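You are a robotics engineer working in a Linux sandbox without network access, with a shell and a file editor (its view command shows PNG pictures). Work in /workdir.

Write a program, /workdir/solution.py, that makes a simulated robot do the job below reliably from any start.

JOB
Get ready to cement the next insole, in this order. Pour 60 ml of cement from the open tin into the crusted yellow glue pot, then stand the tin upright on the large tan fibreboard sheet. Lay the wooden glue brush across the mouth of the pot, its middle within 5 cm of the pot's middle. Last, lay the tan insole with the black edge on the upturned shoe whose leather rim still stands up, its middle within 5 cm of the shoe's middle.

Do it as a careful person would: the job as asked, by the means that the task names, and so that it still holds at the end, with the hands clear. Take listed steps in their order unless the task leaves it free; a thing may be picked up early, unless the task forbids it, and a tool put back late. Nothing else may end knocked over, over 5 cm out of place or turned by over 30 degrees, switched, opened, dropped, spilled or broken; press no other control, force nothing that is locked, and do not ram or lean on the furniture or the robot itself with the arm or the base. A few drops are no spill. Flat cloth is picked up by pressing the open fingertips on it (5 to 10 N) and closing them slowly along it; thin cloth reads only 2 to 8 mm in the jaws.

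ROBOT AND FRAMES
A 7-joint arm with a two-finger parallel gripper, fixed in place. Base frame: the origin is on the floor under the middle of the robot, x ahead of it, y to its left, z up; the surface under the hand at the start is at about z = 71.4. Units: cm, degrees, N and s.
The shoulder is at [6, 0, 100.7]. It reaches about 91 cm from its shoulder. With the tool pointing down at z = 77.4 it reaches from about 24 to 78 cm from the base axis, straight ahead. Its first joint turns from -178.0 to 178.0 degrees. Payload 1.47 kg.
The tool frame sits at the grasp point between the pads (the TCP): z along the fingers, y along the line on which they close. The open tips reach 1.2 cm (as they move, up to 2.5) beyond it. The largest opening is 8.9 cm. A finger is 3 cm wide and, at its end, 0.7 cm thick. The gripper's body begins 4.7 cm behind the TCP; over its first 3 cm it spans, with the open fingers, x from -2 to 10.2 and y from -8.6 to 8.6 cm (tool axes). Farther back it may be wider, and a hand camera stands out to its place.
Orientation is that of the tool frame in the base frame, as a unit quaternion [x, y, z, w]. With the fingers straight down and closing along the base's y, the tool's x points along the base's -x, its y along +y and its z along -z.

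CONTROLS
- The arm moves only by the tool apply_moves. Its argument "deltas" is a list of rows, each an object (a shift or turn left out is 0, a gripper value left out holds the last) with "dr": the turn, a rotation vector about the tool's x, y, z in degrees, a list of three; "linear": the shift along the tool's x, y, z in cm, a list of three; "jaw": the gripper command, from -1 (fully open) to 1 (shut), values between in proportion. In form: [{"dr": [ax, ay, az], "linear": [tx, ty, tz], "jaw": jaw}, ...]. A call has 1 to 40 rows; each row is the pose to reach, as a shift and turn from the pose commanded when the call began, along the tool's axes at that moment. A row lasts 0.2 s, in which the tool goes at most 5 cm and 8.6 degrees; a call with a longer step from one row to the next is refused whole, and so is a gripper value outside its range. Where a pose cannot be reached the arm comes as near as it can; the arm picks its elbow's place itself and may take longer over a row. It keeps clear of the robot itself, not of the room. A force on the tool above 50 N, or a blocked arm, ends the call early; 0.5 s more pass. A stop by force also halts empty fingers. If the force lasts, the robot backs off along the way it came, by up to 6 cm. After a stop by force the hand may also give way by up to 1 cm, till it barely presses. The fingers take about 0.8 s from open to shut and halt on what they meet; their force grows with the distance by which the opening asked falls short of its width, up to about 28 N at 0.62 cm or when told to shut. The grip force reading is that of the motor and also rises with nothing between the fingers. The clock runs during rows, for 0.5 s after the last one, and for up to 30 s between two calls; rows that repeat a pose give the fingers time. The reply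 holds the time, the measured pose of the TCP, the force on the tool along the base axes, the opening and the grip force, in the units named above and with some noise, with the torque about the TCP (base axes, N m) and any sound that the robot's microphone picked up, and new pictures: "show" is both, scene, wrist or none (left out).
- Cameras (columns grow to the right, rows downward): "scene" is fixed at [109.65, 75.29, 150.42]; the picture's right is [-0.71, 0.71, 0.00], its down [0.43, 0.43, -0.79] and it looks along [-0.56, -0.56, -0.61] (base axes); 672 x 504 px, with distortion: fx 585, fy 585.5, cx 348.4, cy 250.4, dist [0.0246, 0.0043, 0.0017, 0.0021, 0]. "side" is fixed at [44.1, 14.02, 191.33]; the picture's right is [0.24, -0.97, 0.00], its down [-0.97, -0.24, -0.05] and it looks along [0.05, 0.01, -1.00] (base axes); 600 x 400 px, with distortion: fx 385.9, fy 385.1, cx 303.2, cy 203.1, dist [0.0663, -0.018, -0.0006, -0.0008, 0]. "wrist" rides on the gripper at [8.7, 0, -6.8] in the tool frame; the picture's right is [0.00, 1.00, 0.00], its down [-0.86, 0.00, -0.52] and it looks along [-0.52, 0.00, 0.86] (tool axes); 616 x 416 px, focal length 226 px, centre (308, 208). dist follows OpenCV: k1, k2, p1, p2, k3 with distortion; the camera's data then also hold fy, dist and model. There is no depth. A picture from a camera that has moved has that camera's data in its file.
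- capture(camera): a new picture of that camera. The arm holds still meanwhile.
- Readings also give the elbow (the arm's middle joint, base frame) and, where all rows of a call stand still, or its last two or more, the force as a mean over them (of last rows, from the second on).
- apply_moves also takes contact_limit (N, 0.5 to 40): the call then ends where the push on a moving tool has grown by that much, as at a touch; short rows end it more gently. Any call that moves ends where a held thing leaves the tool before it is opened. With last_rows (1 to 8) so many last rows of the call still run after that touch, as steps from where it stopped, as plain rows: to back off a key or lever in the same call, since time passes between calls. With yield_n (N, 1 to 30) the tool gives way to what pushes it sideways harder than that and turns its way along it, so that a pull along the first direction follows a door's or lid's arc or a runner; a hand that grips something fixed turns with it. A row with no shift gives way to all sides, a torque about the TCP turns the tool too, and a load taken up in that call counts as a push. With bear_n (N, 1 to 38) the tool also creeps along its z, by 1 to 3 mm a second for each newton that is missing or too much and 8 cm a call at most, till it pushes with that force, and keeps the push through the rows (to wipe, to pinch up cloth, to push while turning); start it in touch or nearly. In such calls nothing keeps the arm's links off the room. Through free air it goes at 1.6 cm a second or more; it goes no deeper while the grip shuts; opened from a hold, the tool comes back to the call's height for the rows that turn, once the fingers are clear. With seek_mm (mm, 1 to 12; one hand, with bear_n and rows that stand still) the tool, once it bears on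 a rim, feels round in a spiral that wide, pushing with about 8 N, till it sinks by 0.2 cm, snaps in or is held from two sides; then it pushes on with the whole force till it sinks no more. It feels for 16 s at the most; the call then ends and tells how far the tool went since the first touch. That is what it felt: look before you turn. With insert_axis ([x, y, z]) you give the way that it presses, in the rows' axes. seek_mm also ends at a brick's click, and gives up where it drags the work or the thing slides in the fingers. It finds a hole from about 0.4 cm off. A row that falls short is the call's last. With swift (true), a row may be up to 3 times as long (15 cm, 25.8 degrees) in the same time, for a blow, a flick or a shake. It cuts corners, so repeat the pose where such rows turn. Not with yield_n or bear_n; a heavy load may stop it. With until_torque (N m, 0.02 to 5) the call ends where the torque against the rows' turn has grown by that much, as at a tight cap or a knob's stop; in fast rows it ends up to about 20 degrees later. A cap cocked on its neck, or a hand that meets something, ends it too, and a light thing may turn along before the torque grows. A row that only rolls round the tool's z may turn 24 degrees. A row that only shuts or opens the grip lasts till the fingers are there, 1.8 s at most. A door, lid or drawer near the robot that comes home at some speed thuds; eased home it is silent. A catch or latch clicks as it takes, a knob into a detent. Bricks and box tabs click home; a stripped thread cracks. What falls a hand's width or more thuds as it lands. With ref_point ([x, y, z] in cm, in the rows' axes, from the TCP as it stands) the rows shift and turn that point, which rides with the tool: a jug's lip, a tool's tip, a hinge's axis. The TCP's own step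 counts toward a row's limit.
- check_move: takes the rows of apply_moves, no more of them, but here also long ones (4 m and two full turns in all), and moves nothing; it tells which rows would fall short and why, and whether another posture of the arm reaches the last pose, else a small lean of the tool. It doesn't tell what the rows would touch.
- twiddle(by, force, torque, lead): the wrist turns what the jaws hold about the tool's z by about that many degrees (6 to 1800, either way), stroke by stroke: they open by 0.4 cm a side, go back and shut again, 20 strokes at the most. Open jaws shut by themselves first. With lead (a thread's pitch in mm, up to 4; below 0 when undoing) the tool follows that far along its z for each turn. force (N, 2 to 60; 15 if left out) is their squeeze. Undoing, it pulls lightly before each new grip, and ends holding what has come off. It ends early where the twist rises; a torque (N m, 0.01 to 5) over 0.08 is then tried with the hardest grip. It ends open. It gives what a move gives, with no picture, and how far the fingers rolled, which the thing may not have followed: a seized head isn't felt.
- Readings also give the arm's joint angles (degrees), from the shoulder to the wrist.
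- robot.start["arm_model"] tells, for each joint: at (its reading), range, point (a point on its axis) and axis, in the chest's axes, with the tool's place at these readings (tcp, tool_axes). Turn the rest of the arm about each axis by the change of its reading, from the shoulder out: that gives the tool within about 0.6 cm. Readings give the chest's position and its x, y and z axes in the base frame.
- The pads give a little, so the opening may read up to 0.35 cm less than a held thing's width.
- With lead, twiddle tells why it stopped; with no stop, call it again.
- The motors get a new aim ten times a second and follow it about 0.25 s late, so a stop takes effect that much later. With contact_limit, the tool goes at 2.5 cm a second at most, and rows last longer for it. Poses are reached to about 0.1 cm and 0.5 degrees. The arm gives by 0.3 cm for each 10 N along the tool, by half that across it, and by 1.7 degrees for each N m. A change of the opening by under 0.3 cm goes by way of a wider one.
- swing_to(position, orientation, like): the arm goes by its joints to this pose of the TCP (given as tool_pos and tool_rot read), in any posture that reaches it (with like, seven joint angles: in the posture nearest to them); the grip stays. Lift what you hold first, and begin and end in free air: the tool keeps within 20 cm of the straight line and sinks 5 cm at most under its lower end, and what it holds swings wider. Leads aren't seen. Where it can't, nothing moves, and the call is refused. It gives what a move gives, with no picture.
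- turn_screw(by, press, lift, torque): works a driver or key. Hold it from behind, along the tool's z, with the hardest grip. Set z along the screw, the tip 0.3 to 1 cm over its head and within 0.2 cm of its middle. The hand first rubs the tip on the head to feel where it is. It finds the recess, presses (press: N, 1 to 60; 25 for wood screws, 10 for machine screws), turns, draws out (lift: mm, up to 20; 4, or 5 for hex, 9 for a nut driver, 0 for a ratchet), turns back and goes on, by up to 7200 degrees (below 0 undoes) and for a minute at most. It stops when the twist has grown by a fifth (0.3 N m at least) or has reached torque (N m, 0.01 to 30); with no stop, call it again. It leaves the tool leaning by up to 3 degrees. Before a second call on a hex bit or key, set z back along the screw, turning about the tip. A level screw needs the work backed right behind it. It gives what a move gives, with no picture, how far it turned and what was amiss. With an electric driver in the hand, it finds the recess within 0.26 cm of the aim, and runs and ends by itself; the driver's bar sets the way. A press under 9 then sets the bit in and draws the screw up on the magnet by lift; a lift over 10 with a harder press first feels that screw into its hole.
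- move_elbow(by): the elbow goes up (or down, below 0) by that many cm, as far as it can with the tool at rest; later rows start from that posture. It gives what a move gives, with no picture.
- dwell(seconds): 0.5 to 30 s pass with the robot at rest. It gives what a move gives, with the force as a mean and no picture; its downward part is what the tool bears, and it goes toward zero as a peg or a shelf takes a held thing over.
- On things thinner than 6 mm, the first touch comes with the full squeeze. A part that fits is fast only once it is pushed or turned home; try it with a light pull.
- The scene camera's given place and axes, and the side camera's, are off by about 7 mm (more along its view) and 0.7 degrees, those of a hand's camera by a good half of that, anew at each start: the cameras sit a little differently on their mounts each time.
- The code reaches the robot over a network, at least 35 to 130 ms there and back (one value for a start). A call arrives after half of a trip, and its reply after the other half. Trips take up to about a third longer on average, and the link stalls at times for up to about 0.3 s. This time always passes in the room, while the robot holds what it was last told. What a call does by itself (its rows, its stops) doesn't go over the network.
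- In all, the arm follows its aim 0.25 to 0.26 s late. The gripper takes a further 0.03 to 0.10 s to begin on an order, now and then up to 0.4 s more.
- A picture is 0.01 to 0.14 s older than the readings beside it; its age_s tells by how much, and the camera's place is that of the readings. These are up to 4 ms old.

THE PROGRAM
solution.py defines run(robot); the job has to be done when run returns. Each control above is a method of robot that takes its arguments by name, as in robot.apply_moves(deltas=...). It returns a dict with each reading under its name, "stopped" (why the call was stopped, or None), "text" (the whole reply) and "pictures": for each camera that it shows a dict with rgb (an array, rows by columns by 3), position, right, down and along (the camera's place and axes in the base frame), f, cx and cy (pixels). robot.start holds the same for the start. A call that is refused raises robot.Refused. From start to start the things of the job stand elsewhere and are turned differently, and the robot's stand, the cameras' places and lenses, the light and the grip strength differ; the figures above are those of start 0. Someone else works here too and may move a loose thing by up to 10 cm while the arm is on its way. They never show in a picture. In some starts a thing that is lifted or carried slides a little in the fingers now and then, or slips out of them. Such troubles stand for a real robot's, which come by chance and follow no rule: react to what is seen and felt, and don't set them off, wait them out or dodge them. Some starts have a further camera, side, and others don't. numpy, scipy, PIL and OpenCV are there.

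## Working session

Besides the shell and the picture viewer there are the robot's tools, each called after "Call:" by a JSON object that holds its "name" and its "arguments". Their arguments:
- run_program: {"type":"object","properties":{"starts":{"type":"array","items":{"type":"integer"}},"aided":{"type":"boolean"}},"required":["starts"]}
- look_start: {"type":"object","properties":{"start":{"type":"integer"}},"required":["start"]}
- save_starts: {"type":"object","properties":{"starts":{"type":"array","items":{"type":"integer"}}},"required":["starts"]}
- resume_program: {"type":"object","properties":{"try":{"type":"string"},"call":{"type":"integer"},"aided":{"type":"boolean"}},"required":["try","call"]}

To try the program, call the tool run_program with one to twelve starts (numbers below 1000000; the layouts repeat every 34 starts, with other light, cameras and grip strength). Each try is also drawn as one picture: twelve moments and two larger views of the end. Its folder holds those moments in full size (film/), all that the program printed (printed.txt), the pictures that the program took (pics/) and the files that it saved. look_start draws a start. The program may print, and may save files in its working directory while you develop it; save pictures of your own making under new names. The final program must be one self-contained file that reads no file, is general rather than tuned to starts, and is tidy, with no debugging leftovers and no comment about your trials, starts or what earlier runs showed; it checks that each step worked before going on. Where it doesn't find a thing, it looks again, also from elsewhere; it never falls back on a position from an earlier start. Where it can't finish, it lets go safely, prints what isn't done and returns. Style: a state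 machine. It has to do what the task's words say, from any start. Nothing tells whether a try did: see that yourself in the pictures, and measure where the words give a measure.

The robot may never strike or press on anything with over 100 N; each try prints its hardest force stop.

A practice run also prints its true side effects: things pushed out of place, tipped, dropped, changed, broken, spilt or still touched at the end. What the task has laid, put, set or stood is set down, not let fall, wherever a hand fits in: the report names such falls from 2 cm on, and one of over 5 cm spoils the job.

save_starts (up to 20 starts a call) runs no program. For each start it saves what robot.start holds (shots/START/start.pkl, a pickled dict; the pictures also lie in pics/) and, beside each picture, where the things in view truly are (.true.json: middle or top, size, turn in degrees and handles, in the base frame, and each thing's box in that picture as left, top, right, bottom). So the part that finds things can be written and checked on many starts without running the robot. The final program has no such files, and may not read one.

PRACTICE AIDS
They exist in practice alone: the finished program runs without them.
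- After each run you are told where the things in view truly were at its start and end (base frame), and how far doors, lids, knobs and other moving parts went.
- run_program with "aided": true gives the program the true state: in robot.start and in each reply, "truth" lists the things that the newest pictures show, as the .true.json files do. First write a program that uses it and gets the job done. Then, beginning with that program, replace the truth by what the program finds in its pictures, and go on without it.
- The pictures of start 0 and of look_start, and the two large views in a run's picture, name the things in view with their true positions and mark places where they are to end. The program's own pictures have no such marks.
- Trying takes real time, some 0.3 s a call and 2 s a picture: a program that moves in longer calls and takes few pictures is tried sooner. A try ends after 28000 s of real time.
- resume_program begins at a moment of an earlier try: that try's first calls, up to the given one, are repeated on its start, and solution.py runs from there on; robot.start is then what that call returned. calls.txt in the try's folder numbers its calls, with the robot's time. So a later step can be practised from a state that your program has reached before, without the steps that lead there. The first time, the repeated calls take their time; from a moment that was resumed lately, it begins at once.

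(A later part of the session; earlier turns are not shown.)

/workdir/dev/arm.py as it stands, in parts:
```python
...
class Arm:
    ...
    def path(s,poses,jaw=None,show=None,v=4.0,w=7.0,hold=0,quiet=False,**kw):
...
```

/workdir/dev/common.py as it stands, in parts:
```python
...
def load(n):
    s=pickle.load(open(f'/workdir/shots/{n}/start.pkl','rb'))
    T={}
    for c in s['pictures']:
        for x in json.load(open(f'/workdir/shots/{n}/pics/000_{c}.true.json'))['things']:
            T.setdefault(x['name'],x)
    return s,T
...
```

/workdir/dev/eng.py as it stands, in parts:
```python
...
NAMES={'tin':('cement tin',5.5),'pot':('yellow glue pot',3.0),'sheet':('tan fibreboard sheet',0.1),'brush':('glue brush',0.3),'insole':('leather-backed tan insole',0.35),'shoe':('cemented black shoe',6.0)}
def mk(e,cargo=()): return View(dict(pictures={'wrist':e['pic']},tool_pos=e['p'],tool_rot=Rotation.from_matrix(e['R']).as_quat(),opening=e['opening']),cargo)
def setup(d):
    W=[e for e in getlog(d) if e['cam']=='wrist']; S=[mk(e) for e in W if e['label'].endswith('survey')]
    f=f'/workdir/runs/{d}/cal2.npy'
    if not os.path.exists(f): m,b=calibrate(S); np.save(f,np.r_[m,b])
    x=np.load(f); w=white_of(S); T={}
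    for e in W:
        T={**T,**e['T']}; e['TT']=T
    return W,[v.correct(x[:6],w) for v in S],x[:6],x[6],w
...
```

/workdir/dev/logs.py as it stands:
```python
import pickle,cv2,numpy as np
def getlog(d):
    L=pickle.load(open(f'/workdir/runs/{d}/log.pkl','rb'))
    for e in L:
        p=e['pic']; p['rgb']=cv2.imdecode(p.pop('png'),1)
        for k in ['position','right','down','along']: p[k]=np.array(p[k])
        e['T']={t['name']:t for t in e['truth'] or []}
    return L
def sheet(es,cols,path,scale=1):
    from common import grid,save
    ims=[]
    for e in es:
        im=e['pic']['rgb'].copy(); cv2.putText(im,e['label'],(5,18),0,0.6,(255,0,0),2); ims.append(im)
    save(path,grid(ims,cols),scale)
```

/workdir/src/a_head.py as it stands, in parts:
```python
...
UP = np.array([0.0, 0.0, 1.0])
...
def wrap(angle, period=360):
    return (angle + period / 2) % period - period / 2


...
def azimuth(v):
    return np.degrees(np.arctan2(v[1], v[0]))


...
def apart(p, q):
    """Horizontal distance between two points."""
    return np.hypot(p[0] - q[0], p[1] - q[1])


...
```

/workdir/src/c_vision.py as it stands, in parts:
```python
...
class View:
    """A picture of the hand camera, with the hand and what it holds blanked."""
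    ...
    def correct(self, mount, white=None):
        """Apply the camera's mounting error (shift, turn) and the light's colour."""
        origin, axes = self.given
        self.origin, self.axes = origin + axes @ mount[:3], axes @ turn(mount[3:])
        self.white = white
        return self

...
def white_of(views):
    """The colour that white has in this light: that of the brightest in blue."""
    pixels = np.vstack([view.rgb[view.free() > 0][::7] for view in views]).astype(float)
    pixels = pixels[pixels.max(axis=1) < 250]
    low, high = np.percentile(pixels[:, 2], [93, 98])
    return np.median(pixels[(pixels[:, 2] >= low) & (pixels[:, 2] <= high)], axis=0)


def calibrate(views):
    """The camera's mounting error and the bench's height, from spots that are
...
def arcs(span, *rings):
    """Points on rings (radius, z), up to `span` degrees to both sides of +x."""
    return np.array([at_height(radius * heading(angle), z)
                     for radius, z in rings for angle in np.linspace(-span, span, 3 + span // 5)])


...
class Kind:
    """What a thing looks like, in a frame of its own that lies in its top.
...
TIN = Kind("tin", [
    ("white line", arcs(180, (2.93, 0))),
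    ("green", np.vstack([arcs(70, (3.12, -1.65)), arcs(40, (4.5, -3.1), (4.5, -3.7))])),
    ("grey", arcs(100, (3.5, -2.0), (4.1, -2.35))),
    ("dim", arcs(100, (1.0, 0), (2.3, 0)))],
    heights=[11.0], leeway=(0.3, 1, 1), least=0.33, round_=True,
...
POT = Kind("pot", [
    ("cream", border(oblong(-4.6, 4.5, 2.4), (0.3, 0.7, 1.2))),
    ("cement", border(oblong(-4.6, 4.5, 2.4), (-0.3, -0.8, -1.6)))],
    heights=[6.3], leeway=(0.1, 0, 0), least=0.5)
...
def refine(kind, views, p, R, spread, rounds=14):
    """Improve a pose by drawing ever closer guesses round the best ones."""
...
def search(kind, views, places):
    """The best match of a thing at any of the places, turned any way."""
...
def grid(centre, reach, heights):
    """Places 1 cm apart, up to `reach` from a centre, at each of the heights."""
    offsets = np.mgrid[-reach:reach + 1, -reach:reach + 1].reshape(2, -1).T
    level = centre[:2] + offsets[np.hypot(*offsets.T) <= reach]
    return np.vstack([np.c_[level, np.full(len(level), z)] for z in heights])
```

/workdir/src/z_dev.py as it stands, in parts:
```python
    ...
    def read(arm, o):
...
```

View /workdir/out/t217.png

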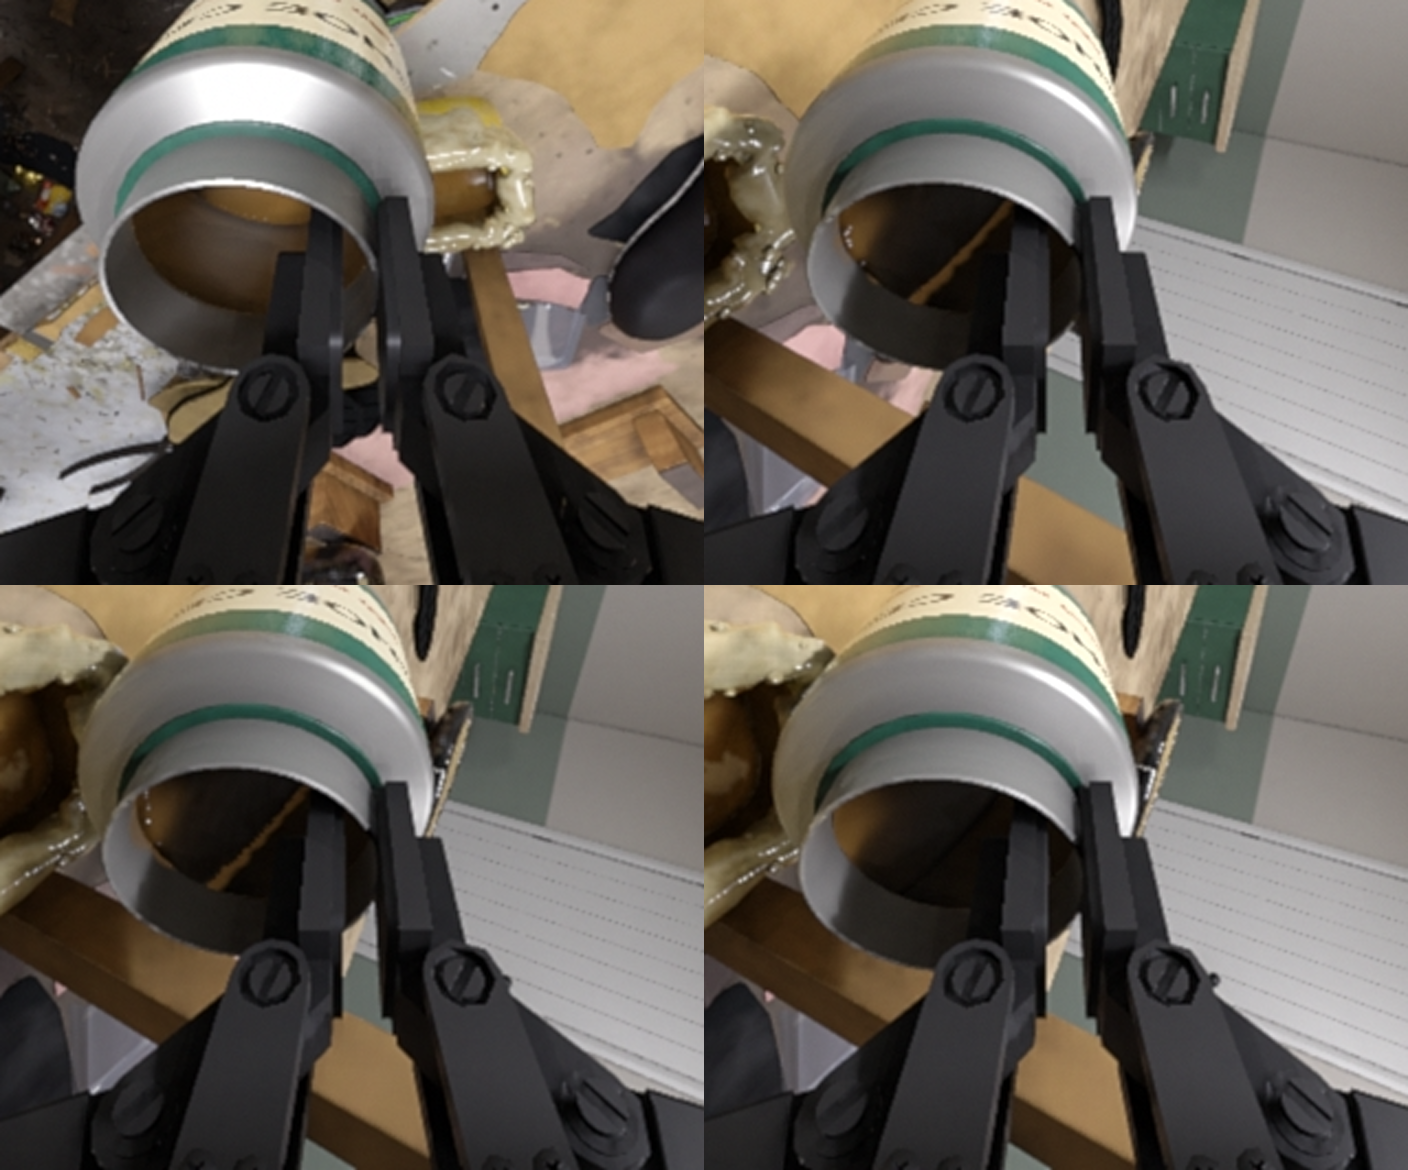

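```bash
cd /workdir; cat > dev/hold1.py <<'E'
exec(open('/workdir/dev/eng.py').read())
import glob,pickle
D=[]
for d in sorted(glob.glob('/workdir/runs/016_*')+glob.glob('/workdir/runs/020_*')):
    d=os.path.basename(d)
    try: W,S,mount,bench,white=setup(d)
    except Exception as ex: print(d,ex); continue
    out=[]
    for i,e in enumerate(W):
        if 'cement tin' not in e['T'] or not 0.4<e['opening']<1.3: continue
        q=e['T']['cement tin']; c=e['R'].T@(np.array(q['centre'])-e['p'])
        if np.linalg.norm(c)>10: continue
        tilt=np.degrees(np.arccos(min(1,-e['R'][2,2])))
        out.append('%d:%s t%.0f/%.0f'%(i,np.round(c-[0,0,5.5],1).tolist(),tilt,q['tilt']))
        D.append((d,i,mk(e).correct(mount,white),e['p'],e['R'],c,tilt,q['tilt'],e['label']))
    print(d,' '.join(out[:1]+[o for a,o in zip(out,out[1:]) if a.split(':')[1].split(' t')[0]!=o.split(':')[1].split(' t')[0]][:7]))
pickle.dump([(d,i,v.__dict__,*r) for d,i,v,*r in D],open('/tmp/held.pkl','wb'))
E
python3 dev/hold1.py
```

```text
016_start110 10:[0.1, -2.6, 0.9] t0/0 11:[0.0, -2.6, 1.0] t0/0 12:[0.1, -2.5, 1.0] t0/0 13:[0.0, -2.6, 0.9] t65/65 14:[-0.0, -2.3, 2.2] t0/2 15:[-0.1, -2.3, 2.2] t3/1
016_start113 10:[0.0, -2.6, 0.8] t0/0 11:[0.1, -2.6, 0.8] t0/0 12:[0.0, -2.5, 0.8] t0/0 13:[0.1, -2.6, 0.8] t65/64 14:[-0.0, -2.6, 0.9] t0/0 15:[0.0, -2.6, 0.8] t4/4
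016_start116 
016_start118 10:[0.0, -2.5, 0.9] t0/0 11:[-0.0, -2.5, 0.8] t0/0 12:[0.1, -2.5, 0.9] t0/0 13:[0.0, -2.6, 0.9] t65/65
016_start119 10:[0.0, -2.6, 0.7] t0/1 11:[0.1, -2.6, 0.7] t0/1 12:[0.0, -2.6, 0.7] t0/1 13:[0.1, -2.7, 0.6] t65/63 14:[0.1, -2.6, 0.7] t0/1 15:[0.1, -2.7, 0.7] t3/4
016_start120 10:[0.0, -2.7, 0.7] t0/1 12:[0.0, -2.6, 0.7] t0/1 13:[0.0, -2.7, 0.6] t65/63 14:[0.1, -2.7, 0.7] t0/1
016_start121 10:[-0.0, -2.6, 1.0] t0/0 11:[0.0, -2.6, 1.0] t0/1 12:[-0.0, -2.5, 1.0] t0/0 13:[-0.0, -2.7, 0.9] t65/65 14:[0.0, -2.6, 1.0] t0/0 15:[-0.0, -2.6, 1.0] t9/9
016_start122 10:[-0.1, -2.7, 0.7] t0/1 11:[-0.1, -2.6, 0.7] t0/1 12:[-0.1, -2.6, 0.8] t0/1 13:[-0.1, -2.6, 0.7] t65/64 15:[-0.1, -2.6, 0.8] t2/3
016_start123 10:[0.0, -2.6, 0.8] t0/0 11:[0.0, -2.5, 1.3] t0/0 12:[0.0, -2.4, 2.1] t0/2 13:[0.0, -3.1, 1.9] t65/59
016_start124 10:[0.0, -2.5, 0.9] t0/1 11:[0.0, -2.6, 0.8] t0/0 12:[-0.0, -2.6, 0.8] t0/1 13:[0.0, -2.6, 0.8] t65/64 14:[0.0, -2.6, 0.9] t0/0
016_start125 10:[-0.1, -2.5, 1.0] t0/0 11:[0.0, -2.6, 1.0] t0/0 12:[-0.1, -2.5, 1.0] t0/1 13:[-0.1, -2.6, 0.9] t65/65 14:[-0.0, -2.5, 1.0] t0/1
016_start126 10:[-0.0, -2.6, 0.7] t0/1 11:[0.1, -2.6, 0.8] t0/2 12:[0.2, -2.6, 0.8] t0/2 13:[0.1, -2.6, 0.8] t65/64 15:[0.2, -2.6, 0.8] t0/2
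020_start116 10:[0.1, -2.7, 0.7] t0/0 11:[0.1, -2.6, 0.8] t0/1 12:[0.1, -2.7, 0.8] t0/1 13:[0.1, -2.6, 0.7] t65/64 14:[0.1, -2.7, 0.7] t65/64
020_start123 10:[0.1, -2.7, 0.6] t0/2 13:[0.0, -2.8, 0.6] t65/63 14:[0.0, -2.7, 0.6] t65/63
020_start204 12:[0.0, -2.6, 0.7] t0/2 13:[0.0, -2.7, 0.7] t0/1 14:[0.1, -2.7, 0.6] t0/1 17:[0.0, -2.6, 0.7] t0/2 18:[0.1, -2.6, 0.6] t0/1 20:[0.1, -2.7, 0.7] t65/63 21:[0.0, -2.7, 0.7] t65/63 22:[0.0, -2.7, 0.6] t65/63
020_start205 
020_start213 22:[-0.0, -2.7, 0.7] t0/1 23:[0.0, -2.6, 0.7] t0/1 24:[-0.0, -2.7, 0.6] t0/1 25:[0.0, -2.7, 0.7] t0/1 26:[-0.0, -2.7, 0.7] t0/1 27:[-0.1, -2.7, 0.7] t0/1 28:[-0.0, -2.7, 0.7] t0/1 29:[-0.1, -2.8, 0.7] t65/64
020_start216 
020_start217 17:[0.1, -2.6, 0.9] t0/0 18:[0.0, -2.6, 0.9] t0/0 19:[0.0, -2.5, 0.9] t0/0 20:[0.1, -2.5, 0.9] t0/0 21:[0.1, -2.6, 0.9] t0/1 22:[0.1, -2.5, 1.0] t0/0 23:[0.1, -2.6, 0.9] t0/0 24:[-0.0, -2.6, 1.0] t65/64
020_start237 
```

```bash
cd /workdir; cat > dev/hold2.py <<'E'
exec(open('/workdir/dev/eng.py').read())
import pickle
D=pickle.load(open('/tmp/held.pkl','rb'))
def V(dd): v=View.__new__(View); v.__dict__.update(dd); return v
D=[(d,i,V(dd),*r) for d,i,dd,*r in D]
F=np.diag([1.,-1,-1])
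for name,sp in (('cur',[0.6,0.1,0.4,0,3,0]),('z',[0,0,0.6,0,0,0]),('z+',[0.05,0.05,0.6,0,0,0]),('z+x.1',[0.1,0.1,0.6,0,0,0])):
    res={True:[],False:[]}; big=[]
    for d,i,v,p,R,c,tilt,tt,label in D:
        t=refine(TIN,[v],p+R@[0,-2.75,0.6],R@F,np.array(sp,float),rounds=18)
        q=R.T@(t.p-p); e=q[2]-(c[2]-5.5)
        res[bool(tilt>30)].append((e,t.fit))
        if abs(e)>0.25 or c[2]>6.7: big.append('%s#%d t%.0f z%.1f e%.2f f%.2f'%(d[-3:],i,tilt,c[2]-5.5,e,t.fit))
    for k in res:
        a=np.array(res[k]); print(name,'tilted' if k else 'upright',len(a),'mean %.2f sd %.2f min %.2f max %.2f fit min %.2f mean %.2f'%(a[:,0].mean(),a[:,0].std(),a[:,0].min(),a[:,0].max(),a[:,1].min(),a[:,1].mean()))
    print('   ',big[:16])
E
python3 dev/hold2.py
```

```text
cur tilted 28 mean 0.51 sd 0.14 min 0.20 max 0.84 fit min 0.39 mean 0.43
cur upright 82 mean 0.05 sd 0.08 min -0.19 max 0.24 fit min 0.43 mean 0.54
    ['110#13 t65 z0.9 e0.54 f0.45', '110#14 t0 z2.2 e0.00 f0.57', '110#15 t3 z2.2 e-0.01 f0.51', '113#13 t65 z0.8 e0.36 f0.44', '118#13 t65 z0.9 e0.44 f0.47', '119#13 t65 z0.6 e0.53 f0.44', '120#13 t65 z0.6 e0.48 f0.45', '122#13 t65 z0.7 e0.60 f0.45', '123#11 t0 z1.3 e0.11 f0.56', '123#12 t0 z2.1 e0.07 f0.58', '123#13 t65 z1.9 e0.20 f0.44', '124#13 t65 z0.8 e0.39 f0.45', '125#13 t65 z0.9 e0.40 f0.42', '126#13 t65 z0.8 e0.62 f0.42', '116#13 t65 z0.7 e0.54 f0.41', '116#14 t65 z0.7 e0.40 f0.39']
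z tilted 28 mean 0.17 sd 0.10 min -0.07 max 0.32 fit min 0.36 mean 0.39
z upright 82 mean 0.00 sd 0.11 min -0.23 max 0.20 fit min 0.35 mean 0.48
    ['110#14 t0 z2.2 e0.11 f0.44', '110#15 t3 z2.2 e-0.23 f0.39', '113#13 t65 z0.8 e0.31 f0.41', '119#13 t65 z0.6 e0.30 f0.40', '120#13 t65 z0.6 e0.32 f0.42', '123#11 t0 z1.3 e-0.06 f0.50', '123#12 t0 z2.1 e-0.11 f0.47', '123#13 t65 z1.9 e-0.07 f0.39', '217#39 t65 z0.6 e0.28 f0.38', '217#40 t65 z0.6 e0.26 f0.38']
z+ tilted 28 mean 0.23 sd 0.12 min -0.09 max 0.46 fit min 0.37 mean 0.41
z+ upright 82 mean 0.04 sd 0.07 min -0.18 max 0.20 fit min 0.42 mean 0.53
    ['110#13 t65 z0.9 e0.31 f0.44', '110#14 t0 z2.2 e0.05 f0.55', '110#15 t3 z2.2 e-0.03 f0.50', '113#13 t65 z0.8 e0.33 f0.44', '120#13 t65 z0.6 e0.42 f0.44', '123#11 t0 z1.3 e0.08 f0.56', '123#12 t0 z2.1 e0.03 f0.58', '123#13 t65 z1.9 e0.24 f0.43', '124#13 t65 z0.8 e0.31 f0.44', '125#13 t65 z0.9 e0.32 f0.41', '116#13 t65 z0.7 e0.26 f0.39', '116#15 t65 z0.7 e0.38 f0.39', '123#13 t65 z0.6 e0.36 f0.41', '123#14 t65 z0.6 e0.46 f0.39', '204#20 t65 z0.7 e0.31 f0.42', '217#39 t65 z0.6 e0.31 f0.39']
z+x.1 tilted 28 mean 0.34 sd 0.17 min -0.06 max 0.61 fit min 0.39 mean 0.43
z+x.1 upright 82 mean 0.03 sd 0.07 min -0.20 max 0.22 fit min 0.43 mean 0.54
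    ['110#13 t65 z0.9 e0.39 f0.45', '110#14 t0 z2.2 e-0.00 f0.56', '110#15 t3 z2.2 e-0.04 f0.51', '113#13 t65 z0.8 e0.44 f0.44', '118#13 t65 z0.9 e0.47 f0.46', '120#13 t65 z0.6 e0.42 f0.45', '122#13 t65 z0.7 e0.58 f0.44', '123#11 t0 z1.3 e0.07 f0.56', '123#12 t0 z2.1 e0.07 f0.58', '123#13 t65 z1.9 e0.23 f0.44', '124#13 t65 z0.8 e0.34 f0.45', '125#13 t65 z0.9 e0.34 f0.42', '116#13 t65 z0.7 e0.51 f0.41', '116#14 t65 z0.7 e0.37 f0.39', '116#15 t65 z0.7 e0.38 f0.40', '123#13 t65 z0.6 e0.42 f0.42']
```

```bash
cd /workdir; cat > dev/hold3.py <<'E'
exec(open('/workdir/dev/eng.py').read())
import pickle
D=pickle.load(open('/tmp/held.pkl','rb'))
def V(dd): v=View.__new__(View); v.__dict__.update(dd); return v
D=[(d,i,V(dd),*r) for d,i,dd,*r in D]
F=np.diag([1.,-1,-1])
def K(parts): return Kind('tin',parts,[11.0],(0.3,1,1),0.33,round_=True)
P=dict(TIN.parts)
kinds={'edge':K([('edge',P['white line']),('green',P['green']),('grey',P['grey']),('dim',P['dim'])]),
 'noline':K([('green',P['green']),('grey',P['grey']),('dim',P['dim'])]),
 'edge+ring':K([('edge',P['white line']),('green',arcs(70,(3.12,-1.65))),('green',arcs(40,(4.5,-3.1),(4.5,-3.7))),('grey',P['grey']),('dim',P['dim'])])}
for kn,kind in kinds.items():
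  for name,sp in (('cur',[0.6,0.1,0.4,0,3,0]),('z+',[0.05,0.05,0.6,0,0,0]),('z+x.1',[0.1,0.1,0.6,0,0,0])):
    res={True:[],False:[]}; big=[]
    for d,i,v,p,R,c,tilt,tt,label in D:
        t=refine(kind,[v],p+R@[0,-2.75,0.6],R@F,np.array(sp,float),rounds=18)
        q=R.T@(t.p-p); e=q[2]-(c[2]-5.5)
        res[bool(tilt>30)].append((e,t.fit))
        if c[2]>6.7: big.append('%s#%d t%.0f z%.1f e%.2f f%.2f'%(d[-3:],i,tilt,c[2]-5.5,e,t.fit))
    for k in res:
        a=np.array(res[k]); print(kn,name,'tilted' if k else 'upright',len(a),'mean %.2f sd %.2f min %.2f max %.2f fit min %.2f mean %.2f'%(a[:,0].mean(),a[:,0].std(),a[:,0].min(),a[:,0].max(),a[:,1].min(),a[:,1].mean()))
    print('   ',big[:16])
E
python3 dev/hold3.py
```

```text
edge cur tilted 28 mean 0.04 sd 0.12 min -0.11 max 0.39 fit min 0.46 mean 0.50
edge cur upright 82 mean 0.09 sd 0.13 min -0.21 max 0.32 fit min 0.47 mean 0.58
    ['110#14 t0 z2.2 e-0.17 f0.58', '110#15 t3 z2.2 e0.10 f0.56', '123#11 t0 z1.3 e0.18 f0.62', '123#12 t0 z2.1 e-0.13 f0.64', '123#13 t65 z1.9 e-0.10 f0.51']
edge z+ tilted 28 mean 0.11 sd 0.16 min -0.14 max 0.37 fit min 0.43 mean 0.49
edge z+ upright 82 mean -0.03 sd 0.11 min -0.28 max 0.26 fit min 0.45 mean 0.57
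    ['110#14 t0 z2.2 e-0.05 f0.55', '110#15 t3 z2.2 e-0.01 f0.53', '123#11 t0 z1.3 e-0.07 f0.59', '123#12 t0 z2.1 e-0.25 f0.62', '123#13 t65 z1.9 e0.05 f0.50']
edge z+x.1 tilted 28 mean -0.05 sd 0.12 min -0.22 max 0.20 fit min 0.45 mean 0.50
edge z+x.1 upright 82 mean -0.04 sd 0.13 min -0.40 max 0.27 fit min 0.46 mean 0.57
    ['110#14 t0 z2.2 e-0.17 f0.58', '110#15 t3 z2.2 e0.05 f0.55', '123#11 t0 z1.3 e-0.06 f0.60', '123#12 t0 z2.1 e-0.22 f0.63', '123#13 t65 z1.9 e0.11 f0.51']
noline cur tilted 28 mean 0.46 sd 0.14 min 0.07 max 0.70 fit min 0.50 mean 0.57
noline cur upright 82 mean 0.12 sd 0.18 min -0.36 max 0.43 fit min 0.48 mean 0.63
    ['110#14 t0 z2.2 e-0.25 f0.60', '110#15 t3 z2.2 e-0.10 f0.57', '123#11 t0 z1.3 e-0.07 f0.67', '123#12 t0 z2.1 e-0.23 f0.70', '123#13 t65 z1.9 e0.39 f0.59']
noline z+ tilted 28 mean 0.33 sd 0.08 min 0.18 max 0.52 fit min 0.49 mean 0.56
noline z+ upright 82 mean -0.02 sd 0.10 min -0.20 max 0.24 fit min 0.47 mean 0.62
    ['110#14 t0 z2.2 e-0.03 f0.59', '110#15 t3 z2.2 e-0.07 f0.56', '123#11 t0 z1.3 e-0.07 f0.67', '123#12 t0 z2.1 e-0.13 f0.69', '123#13 t65 z1.9 e0.25 f0.57']
noline z+x.1 tilted 28 mean 0.42 sd 0.07 min 0.24 max 0.54 fit min 0.50 mean 0.57
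noline z+x.1 upright 82 mean -0.01 sd 0.10 min -0.24 max 0.22 fit min 0.48 mean 0.63
    ['110#14 t0 z2.2 e-0.17 f0.60', '110#15 t3 z2.2 e-0.08 f0.57', '123#11 t0 z1.3 e-0.03 f0.67', '123#12 t0 z2.1 e-0.11 f0.70', '123#13 t65 z1.9 e0.31 f0.58']
edge+ring cur tilted 28 mean 0.12 sd 0.14 min -0.15 max 0.43 fit min 0.44 mean 0.49
edge+ring cur upright 82 mean 0.10 sd 0.12 min -0.17 max 0.34 fit min 0.33 mean 0.56
    ['110#14 t0 z2.2 e-0.17 f0.53', '110#15 t3 z2.2 e0.03 f0.42', '123#11 t0 z1.3 e0.19 f0.60', '123#12 t0 z2.1 e-0.15 f0.63', '123#13 t65 z1.9 e-0.11 f0.49']
edge+ring z+ tilted 28 mean 0.25 sd 0.09 min 0.04 max 0.49 fit min 0.43 mean 0.48
edge+ring z+ upright 82 mean -0.03 sd 0.11 min -0.28 max 0.26 fit min 0.31 mean 0.54
    ['110#14 t0 z2.2 e-0.04 f0.51', '110#15 t3 z2.2 e-0.06 f0.39', '123#11 t0 z1.3 e-0.06 f0.58', '123#12 t0 z2.1 e-0.20 f0.62', '123#13 t65 z1.9 e0.07 f0.49']
edge+ring z+x.1 tilted 28 mean 0.17 sd 0.15 min -0.16 max 0.43 fit min 0.43 mean 0.49
edge+ring z+x.1 upright 82 mean -0.04 sd 0.12 min -0.34 max 0.25 fit min 0.33 mean 0.55
    ['110#14 t0 z2.2 e-0.18 f0.52', '110#15 t3 z2.2 e-0.01 f0.42', '123#11 t0 z1.3 e-0.00 f0.59', '123#12 t0 z2.1 e-0.23 f0.63', '123#13 t65 z1.9 e0.14 f0.49']
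```

```bash
cd /workdir; nproc; cat > dev/surv.py <<'E'
exec(open('/workdir/dev/eng.py').read())
import glob
from multiprocessing import Pool
cv2.setNumThreads(1)
def K(parts): return Kind('tin',parts,[11.0],(0.3,1,1),0.33,round_=True)
P=dict(TIN.parts)
TIN2=K([('edge',P['white line']),('green',P['green']),('grey',P['grey']),('dim',P['dim'])])
KINDS=eval(sys.argv[1])
def one(d):
    W=[e for e in getlog(d) if e['label'].endswith('survey')][:7]; S=[mk(e) for e in W]
    T={}
    for e in W: T.update(e['T'])
    m,b=calibrate(S); w=white_of(S); S=[v.correct(m,w) for v in S]; out=[]
    sh=np.array([6,0,100.]); mid=np.mean([azimuth(v.origin-sh) for v in S])
    for kind in KINDS:
        n=NAMES[kind.name][0]
        if n not in T: out.append(kind.name+' --'); continue
        c=np.array(T[n]['centre'])
        pl=grid(sh,92,[b+h for h in kind.heights]); pl=pl[(apart(pl.T,sh)>25)&(np.abs(wrap(azimuth((pl-sh).T)-mid))<90)]
        t=search(kind,S,pl); f=search(kind,S,pl[apart(pl.T,c)>8])
        ye=0 if kind.round else wrap(t.yaw-T[n]['yaw'],180 if kind is POT else 360)
        out.append('%s %.2f/%.2f%s'%(kind.name,t.fit,f.fit,'' if apart(t.p,c)<1 and abs(ye)<8 else ' BAD(%.1f,%.0f)'%(apart(t.p,c),ye)))
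    return d+' '+' | '.join(out)
ds=[os.path.basename(d) for r in sys.argv[2:] for d in sorted(glob.glob('/workdir/runs/%s*'%r))]
with Pool(int(os.environ.get('J',4))) as p:
    for s in p.imap(one,ds): print(s,flush=True)
E
time OMP_NUM_THREADS=1 OPENBLAS_NUM_THREADS=1 python3 dev/surv.py "[TIN,TIN2,INSOLE,SHOE]" 016 020
```

```text
2
016_start110 tin 0.53/0.31 | tin 0.69/0.43 | insole 0.60/0.47 | shoe 0.54/0.39
016_start113 tin 0.46/0.30 | tin 0.60/0.43 | insole 0.56/0.44 | shoe 0.52/0.38
016_start116 tin 0.51/0.31 | tin 0.64/0.42 | insole 0.60/0.47 | shoe 0.52/0.38
016_start118 tin 0.48/0.29 | tin 0.62/0.40 | insole 0.61/0.48 | shoe 0.58/0.39
016_start119 tin 0.51/0.28 | tin 0.67/0.40 | insole 0.59/0.47 | shoe 0.54/0.39
016_start120 tin 0.46/0.26 | tin 0.62/0.41 | insole 0.58/0.46 | shoe 0.52/0.37
016_start121 tin 0.50/0.28 | tin 0.64/0.42 | insole 0.60/0.48 | shoe 0.55/0.38
016_start122 tin 0.48/0.29 | tin 0.62/0.41 | insole 0.60/0.48 | shoe 0.55/0.39
016_start123 tin 0.48/0.29 | tin 0.64/0.41 | insole 0.59/0.47 | shoe 0.52/0.37
016_start124 tin 0.47/0.29 | tin 0.62/0.42 | insole 0.55/0.44 | shoe 0.54/0.37
016_start125 tin 0.48/0.29 | tin 0.63/0.40 | insole 0.56/0.46 | shoe 0.51/0.38
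016_start126 tin 0.45/0.29 | tin 0.60/0.44 | insole 0.57/0.45 | shoe 0.53/0.36
020_start116 tin 0.51/0.31 | tin 0.64/0.42 | insole 0.60/0.47 | shoe 0.53/0.38
020_start123 tin 0.47/0.29 | tin 0.64/0.42 | insole 0.59/0.47 | shoe 0.52/0.38
020_start204 tin 0.43/0.28 | tin 0.62/0.42 | insole 0.54/0.44 | shoe 0.52/0.40
020_start205 tin 0.43/0.30 | tin 0.58/0.43 | insole 0.53/0.43 | shoe 0.52/0.37
020_start213 tin 0.46/0.31 | tin 0.64/0.41 | insole 0.52/0.43 | shoe 0.50/0.38
020_start216 tin 0.51/0.28 | tin 0.68/0.40 | insole 0.55/0.45 | shoe 0.52/0.40
020_start217 tin 0.51/0.28 | tin 0.64/0.39 | insole 0.57/0.46 | shoe 0.53/0.38
020_start237 tin 0.54/0.28 | tin 0.69/0.43 | insole 0.61/0.47 | shoe 0.51/0.40
real	4m32.049s
user	8m53.710s
sys	0m2.801s
```

```bash
cd /workdir; cat > dev/near.py <<'E'
exec(open('/workdir/dev/eng.py').read())
import glob
from multiprocessing import Pool
cv2.setNumThreads(1)
def K(parts): return Kind('tin',parts,[11.0],(0.3,1,1),0.33,round_=True)
P=dict(TIN.parts)
TIN2=K([('edge',P['white line']),('green',P['green']),('grey',P['grey']),('dim',P['dim'])])
TIN3=K([('edge',P['white line']),('white line',P['white line']),('green',P['green']),('grey',P['grey']),('dim',P['dim'])])
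def one(d):
    W,S,m,b,w=setup(d); out=[]
    for i,e in enumerate(W):
        if not('take_tin' in e['label'] or e['label']=='stand_tin') or e['opening']<2 or 'find' in e['label'] or 'cement tin' not in e['T']: continue
        c=np.array(e['T']['cement tin']['centre'])+5.5*UP; v=mk(e).correct(m,w); row=[]
        for kind in (TIN,TIN2,TIN3):
            pl=grid(c+[0.3,0.4,0],13,[b+11]); t=search(kind,[v],pl); f=search(kind,[v],pl[apart(pl.T,c)>6])
            row.append([t.fit,f.fit,apart(t.p,c),t.p[2]-c[2]])
        out.append((0 if 'approach' in e['label'] else 1 if 'take' in e['label'] else 2,row))
    return out
ds=[os.path.basename(d) for r in sys.argv[1:] for d in sorted(glob.glob('/workdir/runs/%s*'%r))]
with Pool(2) as p: O=sum(p.map(one,ds),[])
np.set_printoptions(precision=2,suppress=True)
for k in range(3):
    a=np.array([r for kk,r in O if kk==k]); print(k,len(a))
    for j in range(3): print('  ',j,'mean',a[:,j].mean(0),'sd',a[:,j].std(0),'min',a[:,j].min(0),'max',a[:,j].max(0))
E
time OMP_NUM_THREADS=1 OPENBLAS_NUM_THREADS=1 python3 dev/near.py 016 020; grep -h "insole fit" runs/020_start{205,216,237}/log.txt
```

```text
0 25
   0 mean [0.58 0.28 0.07 0.03] sd [0.04 0.02 0.04 0.06] min [ 0.47  0.21  0.01 -0.1 ] max [0.65 0.34 0.17 0.14]
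   1 mean [ 0.67  0.4   0.2  -0.27] sd [0.03 0.03 0.09 0.22] min [ 0.6   0.28  0.11 -0.61] max [0.73 0.44 0.59 0.2 ]
   2 mean [ 0.62  0.32  0.12 -0.1 ] sd [0.03 0.02 0.05 0.11] min [ 0.52  0.25  0.04 -0.54] max [0.68 0.36 0.25 0.03]
1 21
   0 mean [0.64 0.3  0.08 0.07] sd [0.02 0.01 0.05 0.04] min [ 0.6   0.28  0.01 -0.04] max [0.67 0.31 0.18 0.12]
   1 mean [0.71 0.42 0.14 0.03] sd [0.02 0.01 0.05 0.13] min [ 0.66  0.39  0.04 -0.13] max [0.73 0.45 0.21 0.34]
   2 mean [0.64 0.33 0.09 0.06] sd [0.02 0.01 0.04 0.05] min [ 0.61  0.31  0.04 -0.04] max [0.67 0.35 0.2  0.15]
2 10
   0 mean [0.54 0.29 0.1  0.03] sd [0.02 0.04 0.02 0.1 ] min [ 0.51  0.22  0.05 -0.09] max [0.57 0.34 0.14 0.23]
   1 mean [ 0.65  0.38  0.25 -0.36] sd [0.02 0.03 0.07 0.17] min [ 0.62  0.33  0.14 -0.7 ] max [ 0.69  0.41  0.39 -0.16]
   2 mean [ 0.59  0.34  0.1  -0.06] sd [0.02 0.04 0.03 0.1 ] min [ 0.56  0.27  0.05 -0.19] max [0.62 0.38 0.14 0.1 ]
      search insole fit 0.53 err [-0.2, -0.4, 0.3] yaw 0 LOW 7s
      search insole fit 0.58 err [-0.1, 0.1, 0.5] yaw 0  0s
      search insole fit 0.61 err [-0.0, -0.0, 0.2] yaw 0  0s
      search insole fit 0.55 err [-0.3, 0.3, 1.4] yaw 0  0s
      search insole fit 0.54 err [-0.4, 0.1, 0.6] yaw -1 LOW 1s
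      search insole fit 0.58 err [-0.2, 0.1, 0.6] yaw 0  0s
      search insole fit 0.61 err [-0.1, -0.0, 0.2] yaw 0  0s
      refine insole fit 0.47 err [-0.0, 0.0, 0.2] yaw 0
      refine insole fit 0.47 err [-0.1, -0.1, 0.0] yaw 1
      refine insole fit 0.46 err [-0.1, -0.1, -0.4] yaw 1
      search insole fit 0.75 err [0.4, 0.9, -0.7] yaw -0  0s
      search insole fit 0.55 err [-0.2, -0.2, 0.1] yaw -0  6s
      search insole fit 0.62 err [0.1, 0.0, 0.5] yaw 0  0s
      search insole fit 0.65 err [-0.1, -0.2, 0.1] yaw 0  0s
      search insole fit 0.57 err [0.1, 0.3, 1.2] yaw 0  0s
      search insole fit 0.59 err [-0.1, 0.3, 0.6] yaw -1  1s
      search insole fit 0.60 err [0.1, 0.3, 0.7] yaw 0  0s
      search insole fit 0.63 err [-0.2, -0.2, 0.1] yaw -0  1s
      refine insole fit 0.45 err [0.0, 0.0, 0.2] yaw -0
      refine insole fit 0.46 err [-0.0, -0.2, 0.1] yaw -0
      refine insole fit 0.43 err [0.0, -0.1, -0.2] yaw 0
      search insole fit 0.66 err [-0.1, 0.5, 1.0] yaw -1  0s
      search insole fit 0.61 err [0.1, -0.4, 0.2] yaw -0  6s
      search insole fit 0.68 err [-0.2, -0.0, 0.4] yaw 0  0s
      search insole fit 0.65 err [-0.0, -0.1, 0.1] yaw 0  0s
      search insole fit 0.64 err [-0.2, 0.0, 0.8] yaw 1  0s
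      search insole fit 0.66 err [0.0, -0.0, 0.1] yaw 0  0s
      search insole fit 0.62 err [-0.3, 0.1, 1.1] yaw 0  0s
      search insole fit 0.64 err [-0.1, -0.0, 0.0] yaw -0  0s
      refine insole fit 0.45 err [-0.1, -0.0, 0.2] yaw -0
      refine insole fit 0.45 err [0.1, -0.1, -0.0] yaw 1
      refine insole fit 0.44 err [0.2, -0.0, -0.2] yaw -1
      search insole fit 0.72 err [-0.2, -0.0, 0.3] yaw -0  0s
real	0m43.283s
user	1m15.123s
sys	0m1.885s
```

```bash
cd /workdir; sed -e "s/^kinds={.*/kinds={'both':K([('edge',P['white line']),('white line',P['white line']),('green',P['green']),('grey',P['grey']),('dim',P['dim'])]),/" -e "/^ 'noline'/d" -e "s/^ 'edge+ring'.*/}/" dev/hold3.py > dev/hold4.py; python3 dev/hold4.py
```

```text
both cur tilted 28 mean 0.04 sd 0.12 min -0.16 max 0.36 fit min 0.38 mean 0.42
both cur upright 82 mean 0.06 sd 0.09 min -0.16 max 0.24 fit min 0.42 mean 0.51
    ['110#14 t0 z2.2 e0.00 f0.55', '110#15 t3 z2.2 e0.06 f0.51', '123#11 t0 z1.3 e0.09 f0.53', '123#12 t0 z2.1 e0.09 f0.56', '123#13 t65 z1.9 e-0.16 f0.42']
both z+ tilted 28 mean 0.04 sd 0.13 min -0.29 max 0.29 fit min 0.36 mean 0.40
both z+ upright 82 mean 0.04 sd 0.08 min -0.24 max 0.20 fit min 0.42 mean 0.50
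    ['110#14 t0 z2.2 e0.04 f0.54', '110#15 t3 z2.2 e-0.00 f0.48', '123#11 t0 z1.3 e0.06 f0.53', '123#12 t0 z2.1 e0.03 f0.55', '123#13 t65 z1.9 e-0.12 f0.40']
both z+x.1 tilted 28 mean -0.05 sd 0.08 min -0.19 max 0.18 fit min 0.39 mean 0.42
both z+x.1 upright 82 mean 0.02 sd 0.07 min -0.18 max 0.22 fit min 0.42 mean 0.51
    ['110#14 t0 z2.2 e0.01 f0.55', '110#15 t3 z2.2 e-0.06 f0.51', '123#11 t0 z1.3 e0.08 f0.53', '123#12 t0 z2.1 e0.08 f0.56', '123#13 t65 z1.9 e-0.18 f0.42']
```

```bash
cd /workdir; head -60 runs/020_start213/log.txt | cut -c1-140; grep -n "short" runs/020_start213/calls.txt | head; ls runs/020_start213
```

```text
PLAN 213 quick off:TIN:-6:7:0 off:POT:-5:-7:20 off:SHEET:6:-6:-20 off:BRUSH:6:-7:25 off:INSOLE:-7:-6:-20 off:SHOE:-5:8:15
   0 #0  [48, 3, 0, 96, 0, 81, -131] 8.91
   9 #1 survey/survey [96, -46, 13, 158, 23, 23, -16] 8.91
  12 #2 survey/survey [87, -43, -1, 149, -2, 44, -49] 8.91
  16 #3 survey/survey [69, -41, 11, 156, 19, 20, 6] 8.91
  18 #4 survey/survey [50, -42, 4, 161, 7, 12, -5] 8.91
  22 #5 survey/survey [27, -45, 12, 146, 13, 53, 44] 8.91
  26 #6 survey/survey [34, -44, -5, 155, -7, 29, -14] 8.91
  28 #7 survey/survey [12, -41, -6, 150, -7, 36, 6] 8.91
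      search tin fit 0.46 err [0.0, -0.1, 0.1] yaw 0  2s
      search pot fit 0.71 err [-0.1, -0.0, 0.0] yaw 2  2s
      search sheet fit 0.82 err [0.1, -0.3, 0.0] yaw -0  3s
      search brush fit 0.75 err [-0.1, -0.0, -0.1] yaw -0  4s
      search insole fit 0.52 err [-0.3, -0.4, 0.4] yaw -1 LOW 6s
      search shoe fit 0.43 err [-0.3, -0.3, -0.0] yaw 180 LOW 5s
survey: the shoe is not to be seen
  63 #8 survey/survey [126, -45, -9, 154, -14, 32, 10] 8.91
survey: the arm fell short of its aim
  70 #9 survey/survey [90, -46, -7, 159, -12, 22, 9] 8.91
  72 #10 survey/survey [88, -46, -22, 148, -26, 48, -30] 8.91
  76 #11 survey/survey [62, -41, -10, 156, -16, 19, 32] 8.91
  79 #12 survey/survey [40, -42, -17, 159, -32, 14, 23] 8.91
  82 #13 survey/survey [29, -45, -9, 147, -10, 53, 64] 8.91
  86 #14 survey/survey [33, -48, -27, 153, -40, 36, 9] 8.91
  89 #15 survey/survey [15, -47, -29, 149, -38, 43, 28] 8.91
      search shoe fit 0.52 err [0.1, -0.1, 0.1] yaw -0  6s
      search post fit 0.69  2s
 116 #16 take_tin/take/approach/travel [70, 3, -51, 113, 3, 66, -92] 8.91
      search tin fit 0.63 err [0.1, -0.2, 0.1] yaw 0  0s
 120 #17 take_tin/take/approach/find/travel [52, -36, -43, 133, -24, 76, -57] 8.91
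 123 #18 take_tin/take/approach/find/travel [60, -34, -40, 132, -22, 76, -60] 8.91
 125 #19 take_tin/take/approach/find/travel [66, -31, -36, 133, -18, 74, -63] 8.91
      search tin fit 0.62 err [0.2, -0.1, 0.0] yaw 0  1s
 129 #20 take_tin/take/approach/travel [61, 16, -56, 104, 15, 68, -101] 8.91
      search tin fit 0.58 err [0.1, -0.2, -0.0] yaw 0  0s
 132 #21 take_tin/take [44, 18, -36, 114, 13, 52, -99] 2.54
      search tin fit 0.66 err [0.1, -0.1, 0.1] yaw 0  0s
   HOLD 0.7 cement tin take_tin/take 1
 147 #22 take_tin/take [45, 14, -38, 107, 9, 63, -96] 0.81
      refine tin fit 0.52 err [0.1, -0.1, -0.0] yaw 0
 154 #23 pour/approach/travel [89, -26, 0, 143, 0, 63, -88] 0.8
      search pot fit 0.69 err [-0.0, 0.2, -0.1] yaw 5  0s
 158 #24 pour/approach/find/travel [77, -15, -6, 125, -2, 70, -78] 0.8
 160 #25 pour/approach/find/travel [85, -15, -3, 125, -1, 69, -80] 0.8
 162 #26 pour/approach/find/travel [90, -14, 4, 124, 1, 70, -81] 0.8
      search pot fit 0.74 err [0.1, -0.0, -0.0] yaw 1  1s
 166 #27 pour/approach/travel [85, -11, -1, 130, 0, 61, -88] 0.8
      search pot fit 0.76 err [0.1, -0.0, -0.1] yaw 3  0s
 169 #28 pour [89, 2, 5, 115, 0, 62, -90] 0.8
      refine tin fit 0.53 err [0.1, -0.0, -0.0] yaw 0
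      depth 1.75
 180 #29 pour [82, 24, -19, 136, -59, -58, -65] 0.8
      refine pot fit 0.57 err [0.1, 0.3, -0.1] yaw 1
      search pot fit 0.58 err [0.1, 0.3, -0.1] yaw 2  0s
      refine tin fit 0.47 err [-0.2, 0.5, -0.1] yaw 0
 183 #30 pour [78, 31, -19, 131, -59, -61, -67] 0.8
      refine tin fit 0.45 err [-0.2, 0.5, -0.2] yaw 0
      depth 1.22
 194   JOINTS pour [74, 44, -14, 130, -50, -83, -79]
 200   JOINTS pour [74, 44, -14, 130, -50, -83, -79]
cal2.npy
calls.txt
film
film.png
log.pkl
log.txt
pics
printed.txt
solution.py
```

```bash
cd /workdir; for d in runs/016_* runs/020_start116 runs/020_start123; do echo $d $(grep weigh $d/log.txt | awk '{printf "%s:%s@%s ", $2, $6, $4}'); done
```

```text
runs/016_start110 2.650:0.0@79.0 2.370:33.3@79.0 2.110:64.3@81.8
runs/016_start113 2.647:0.0@79.0 2.335:37.1@79.0 2.170:56.7@81.4
runs/016_start116
runs/016_start118 2.637:0.0@79.0 2.325:37.1@79.0 2.150:57.9@81.4
runs/016_start119 2.610:0.0@79.0 2.400:25.0@79.0 2.160:53.6@82.7 2.065:64.9@83.4
runs/016_start120 2.643:0.0@79.0 2.380:31.3@79.0 2.180:55.2@82.0 2.080:67.1@82.5
runs/016_start121 2.623:0.0@79.0 2.320:36.1@79.0 2.180:52.8@81.5 2.040:69.4@82.3
runs/016_start122 2.623:0.0@79.0 2.380:29.0@79.0 2.110:61.1@82.3
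runs/016_start123 2.613:0.0@79.0 2.175:52.2@79.0 1.915:83.1@79.8
runs/016_start124 2.620:0.0@79.0 2.360:31.0@79.0 2.140:57.1@82.1
runs/016_start125 2.663:0.0@79.0 2.290:44.4@79.0 2.190:56.3@80.6
runs/016_start126 2.640:0.0@79.0 2.325:37.5@79.0 2.195:53.0@81.4 2.065:68.5@82.1
runs/020_start116 2.610:0.0@79.0 2.427:20.6@79.0
runs/020_start123 2.610:0.0@79.0 2.397:24.0@79.0
```

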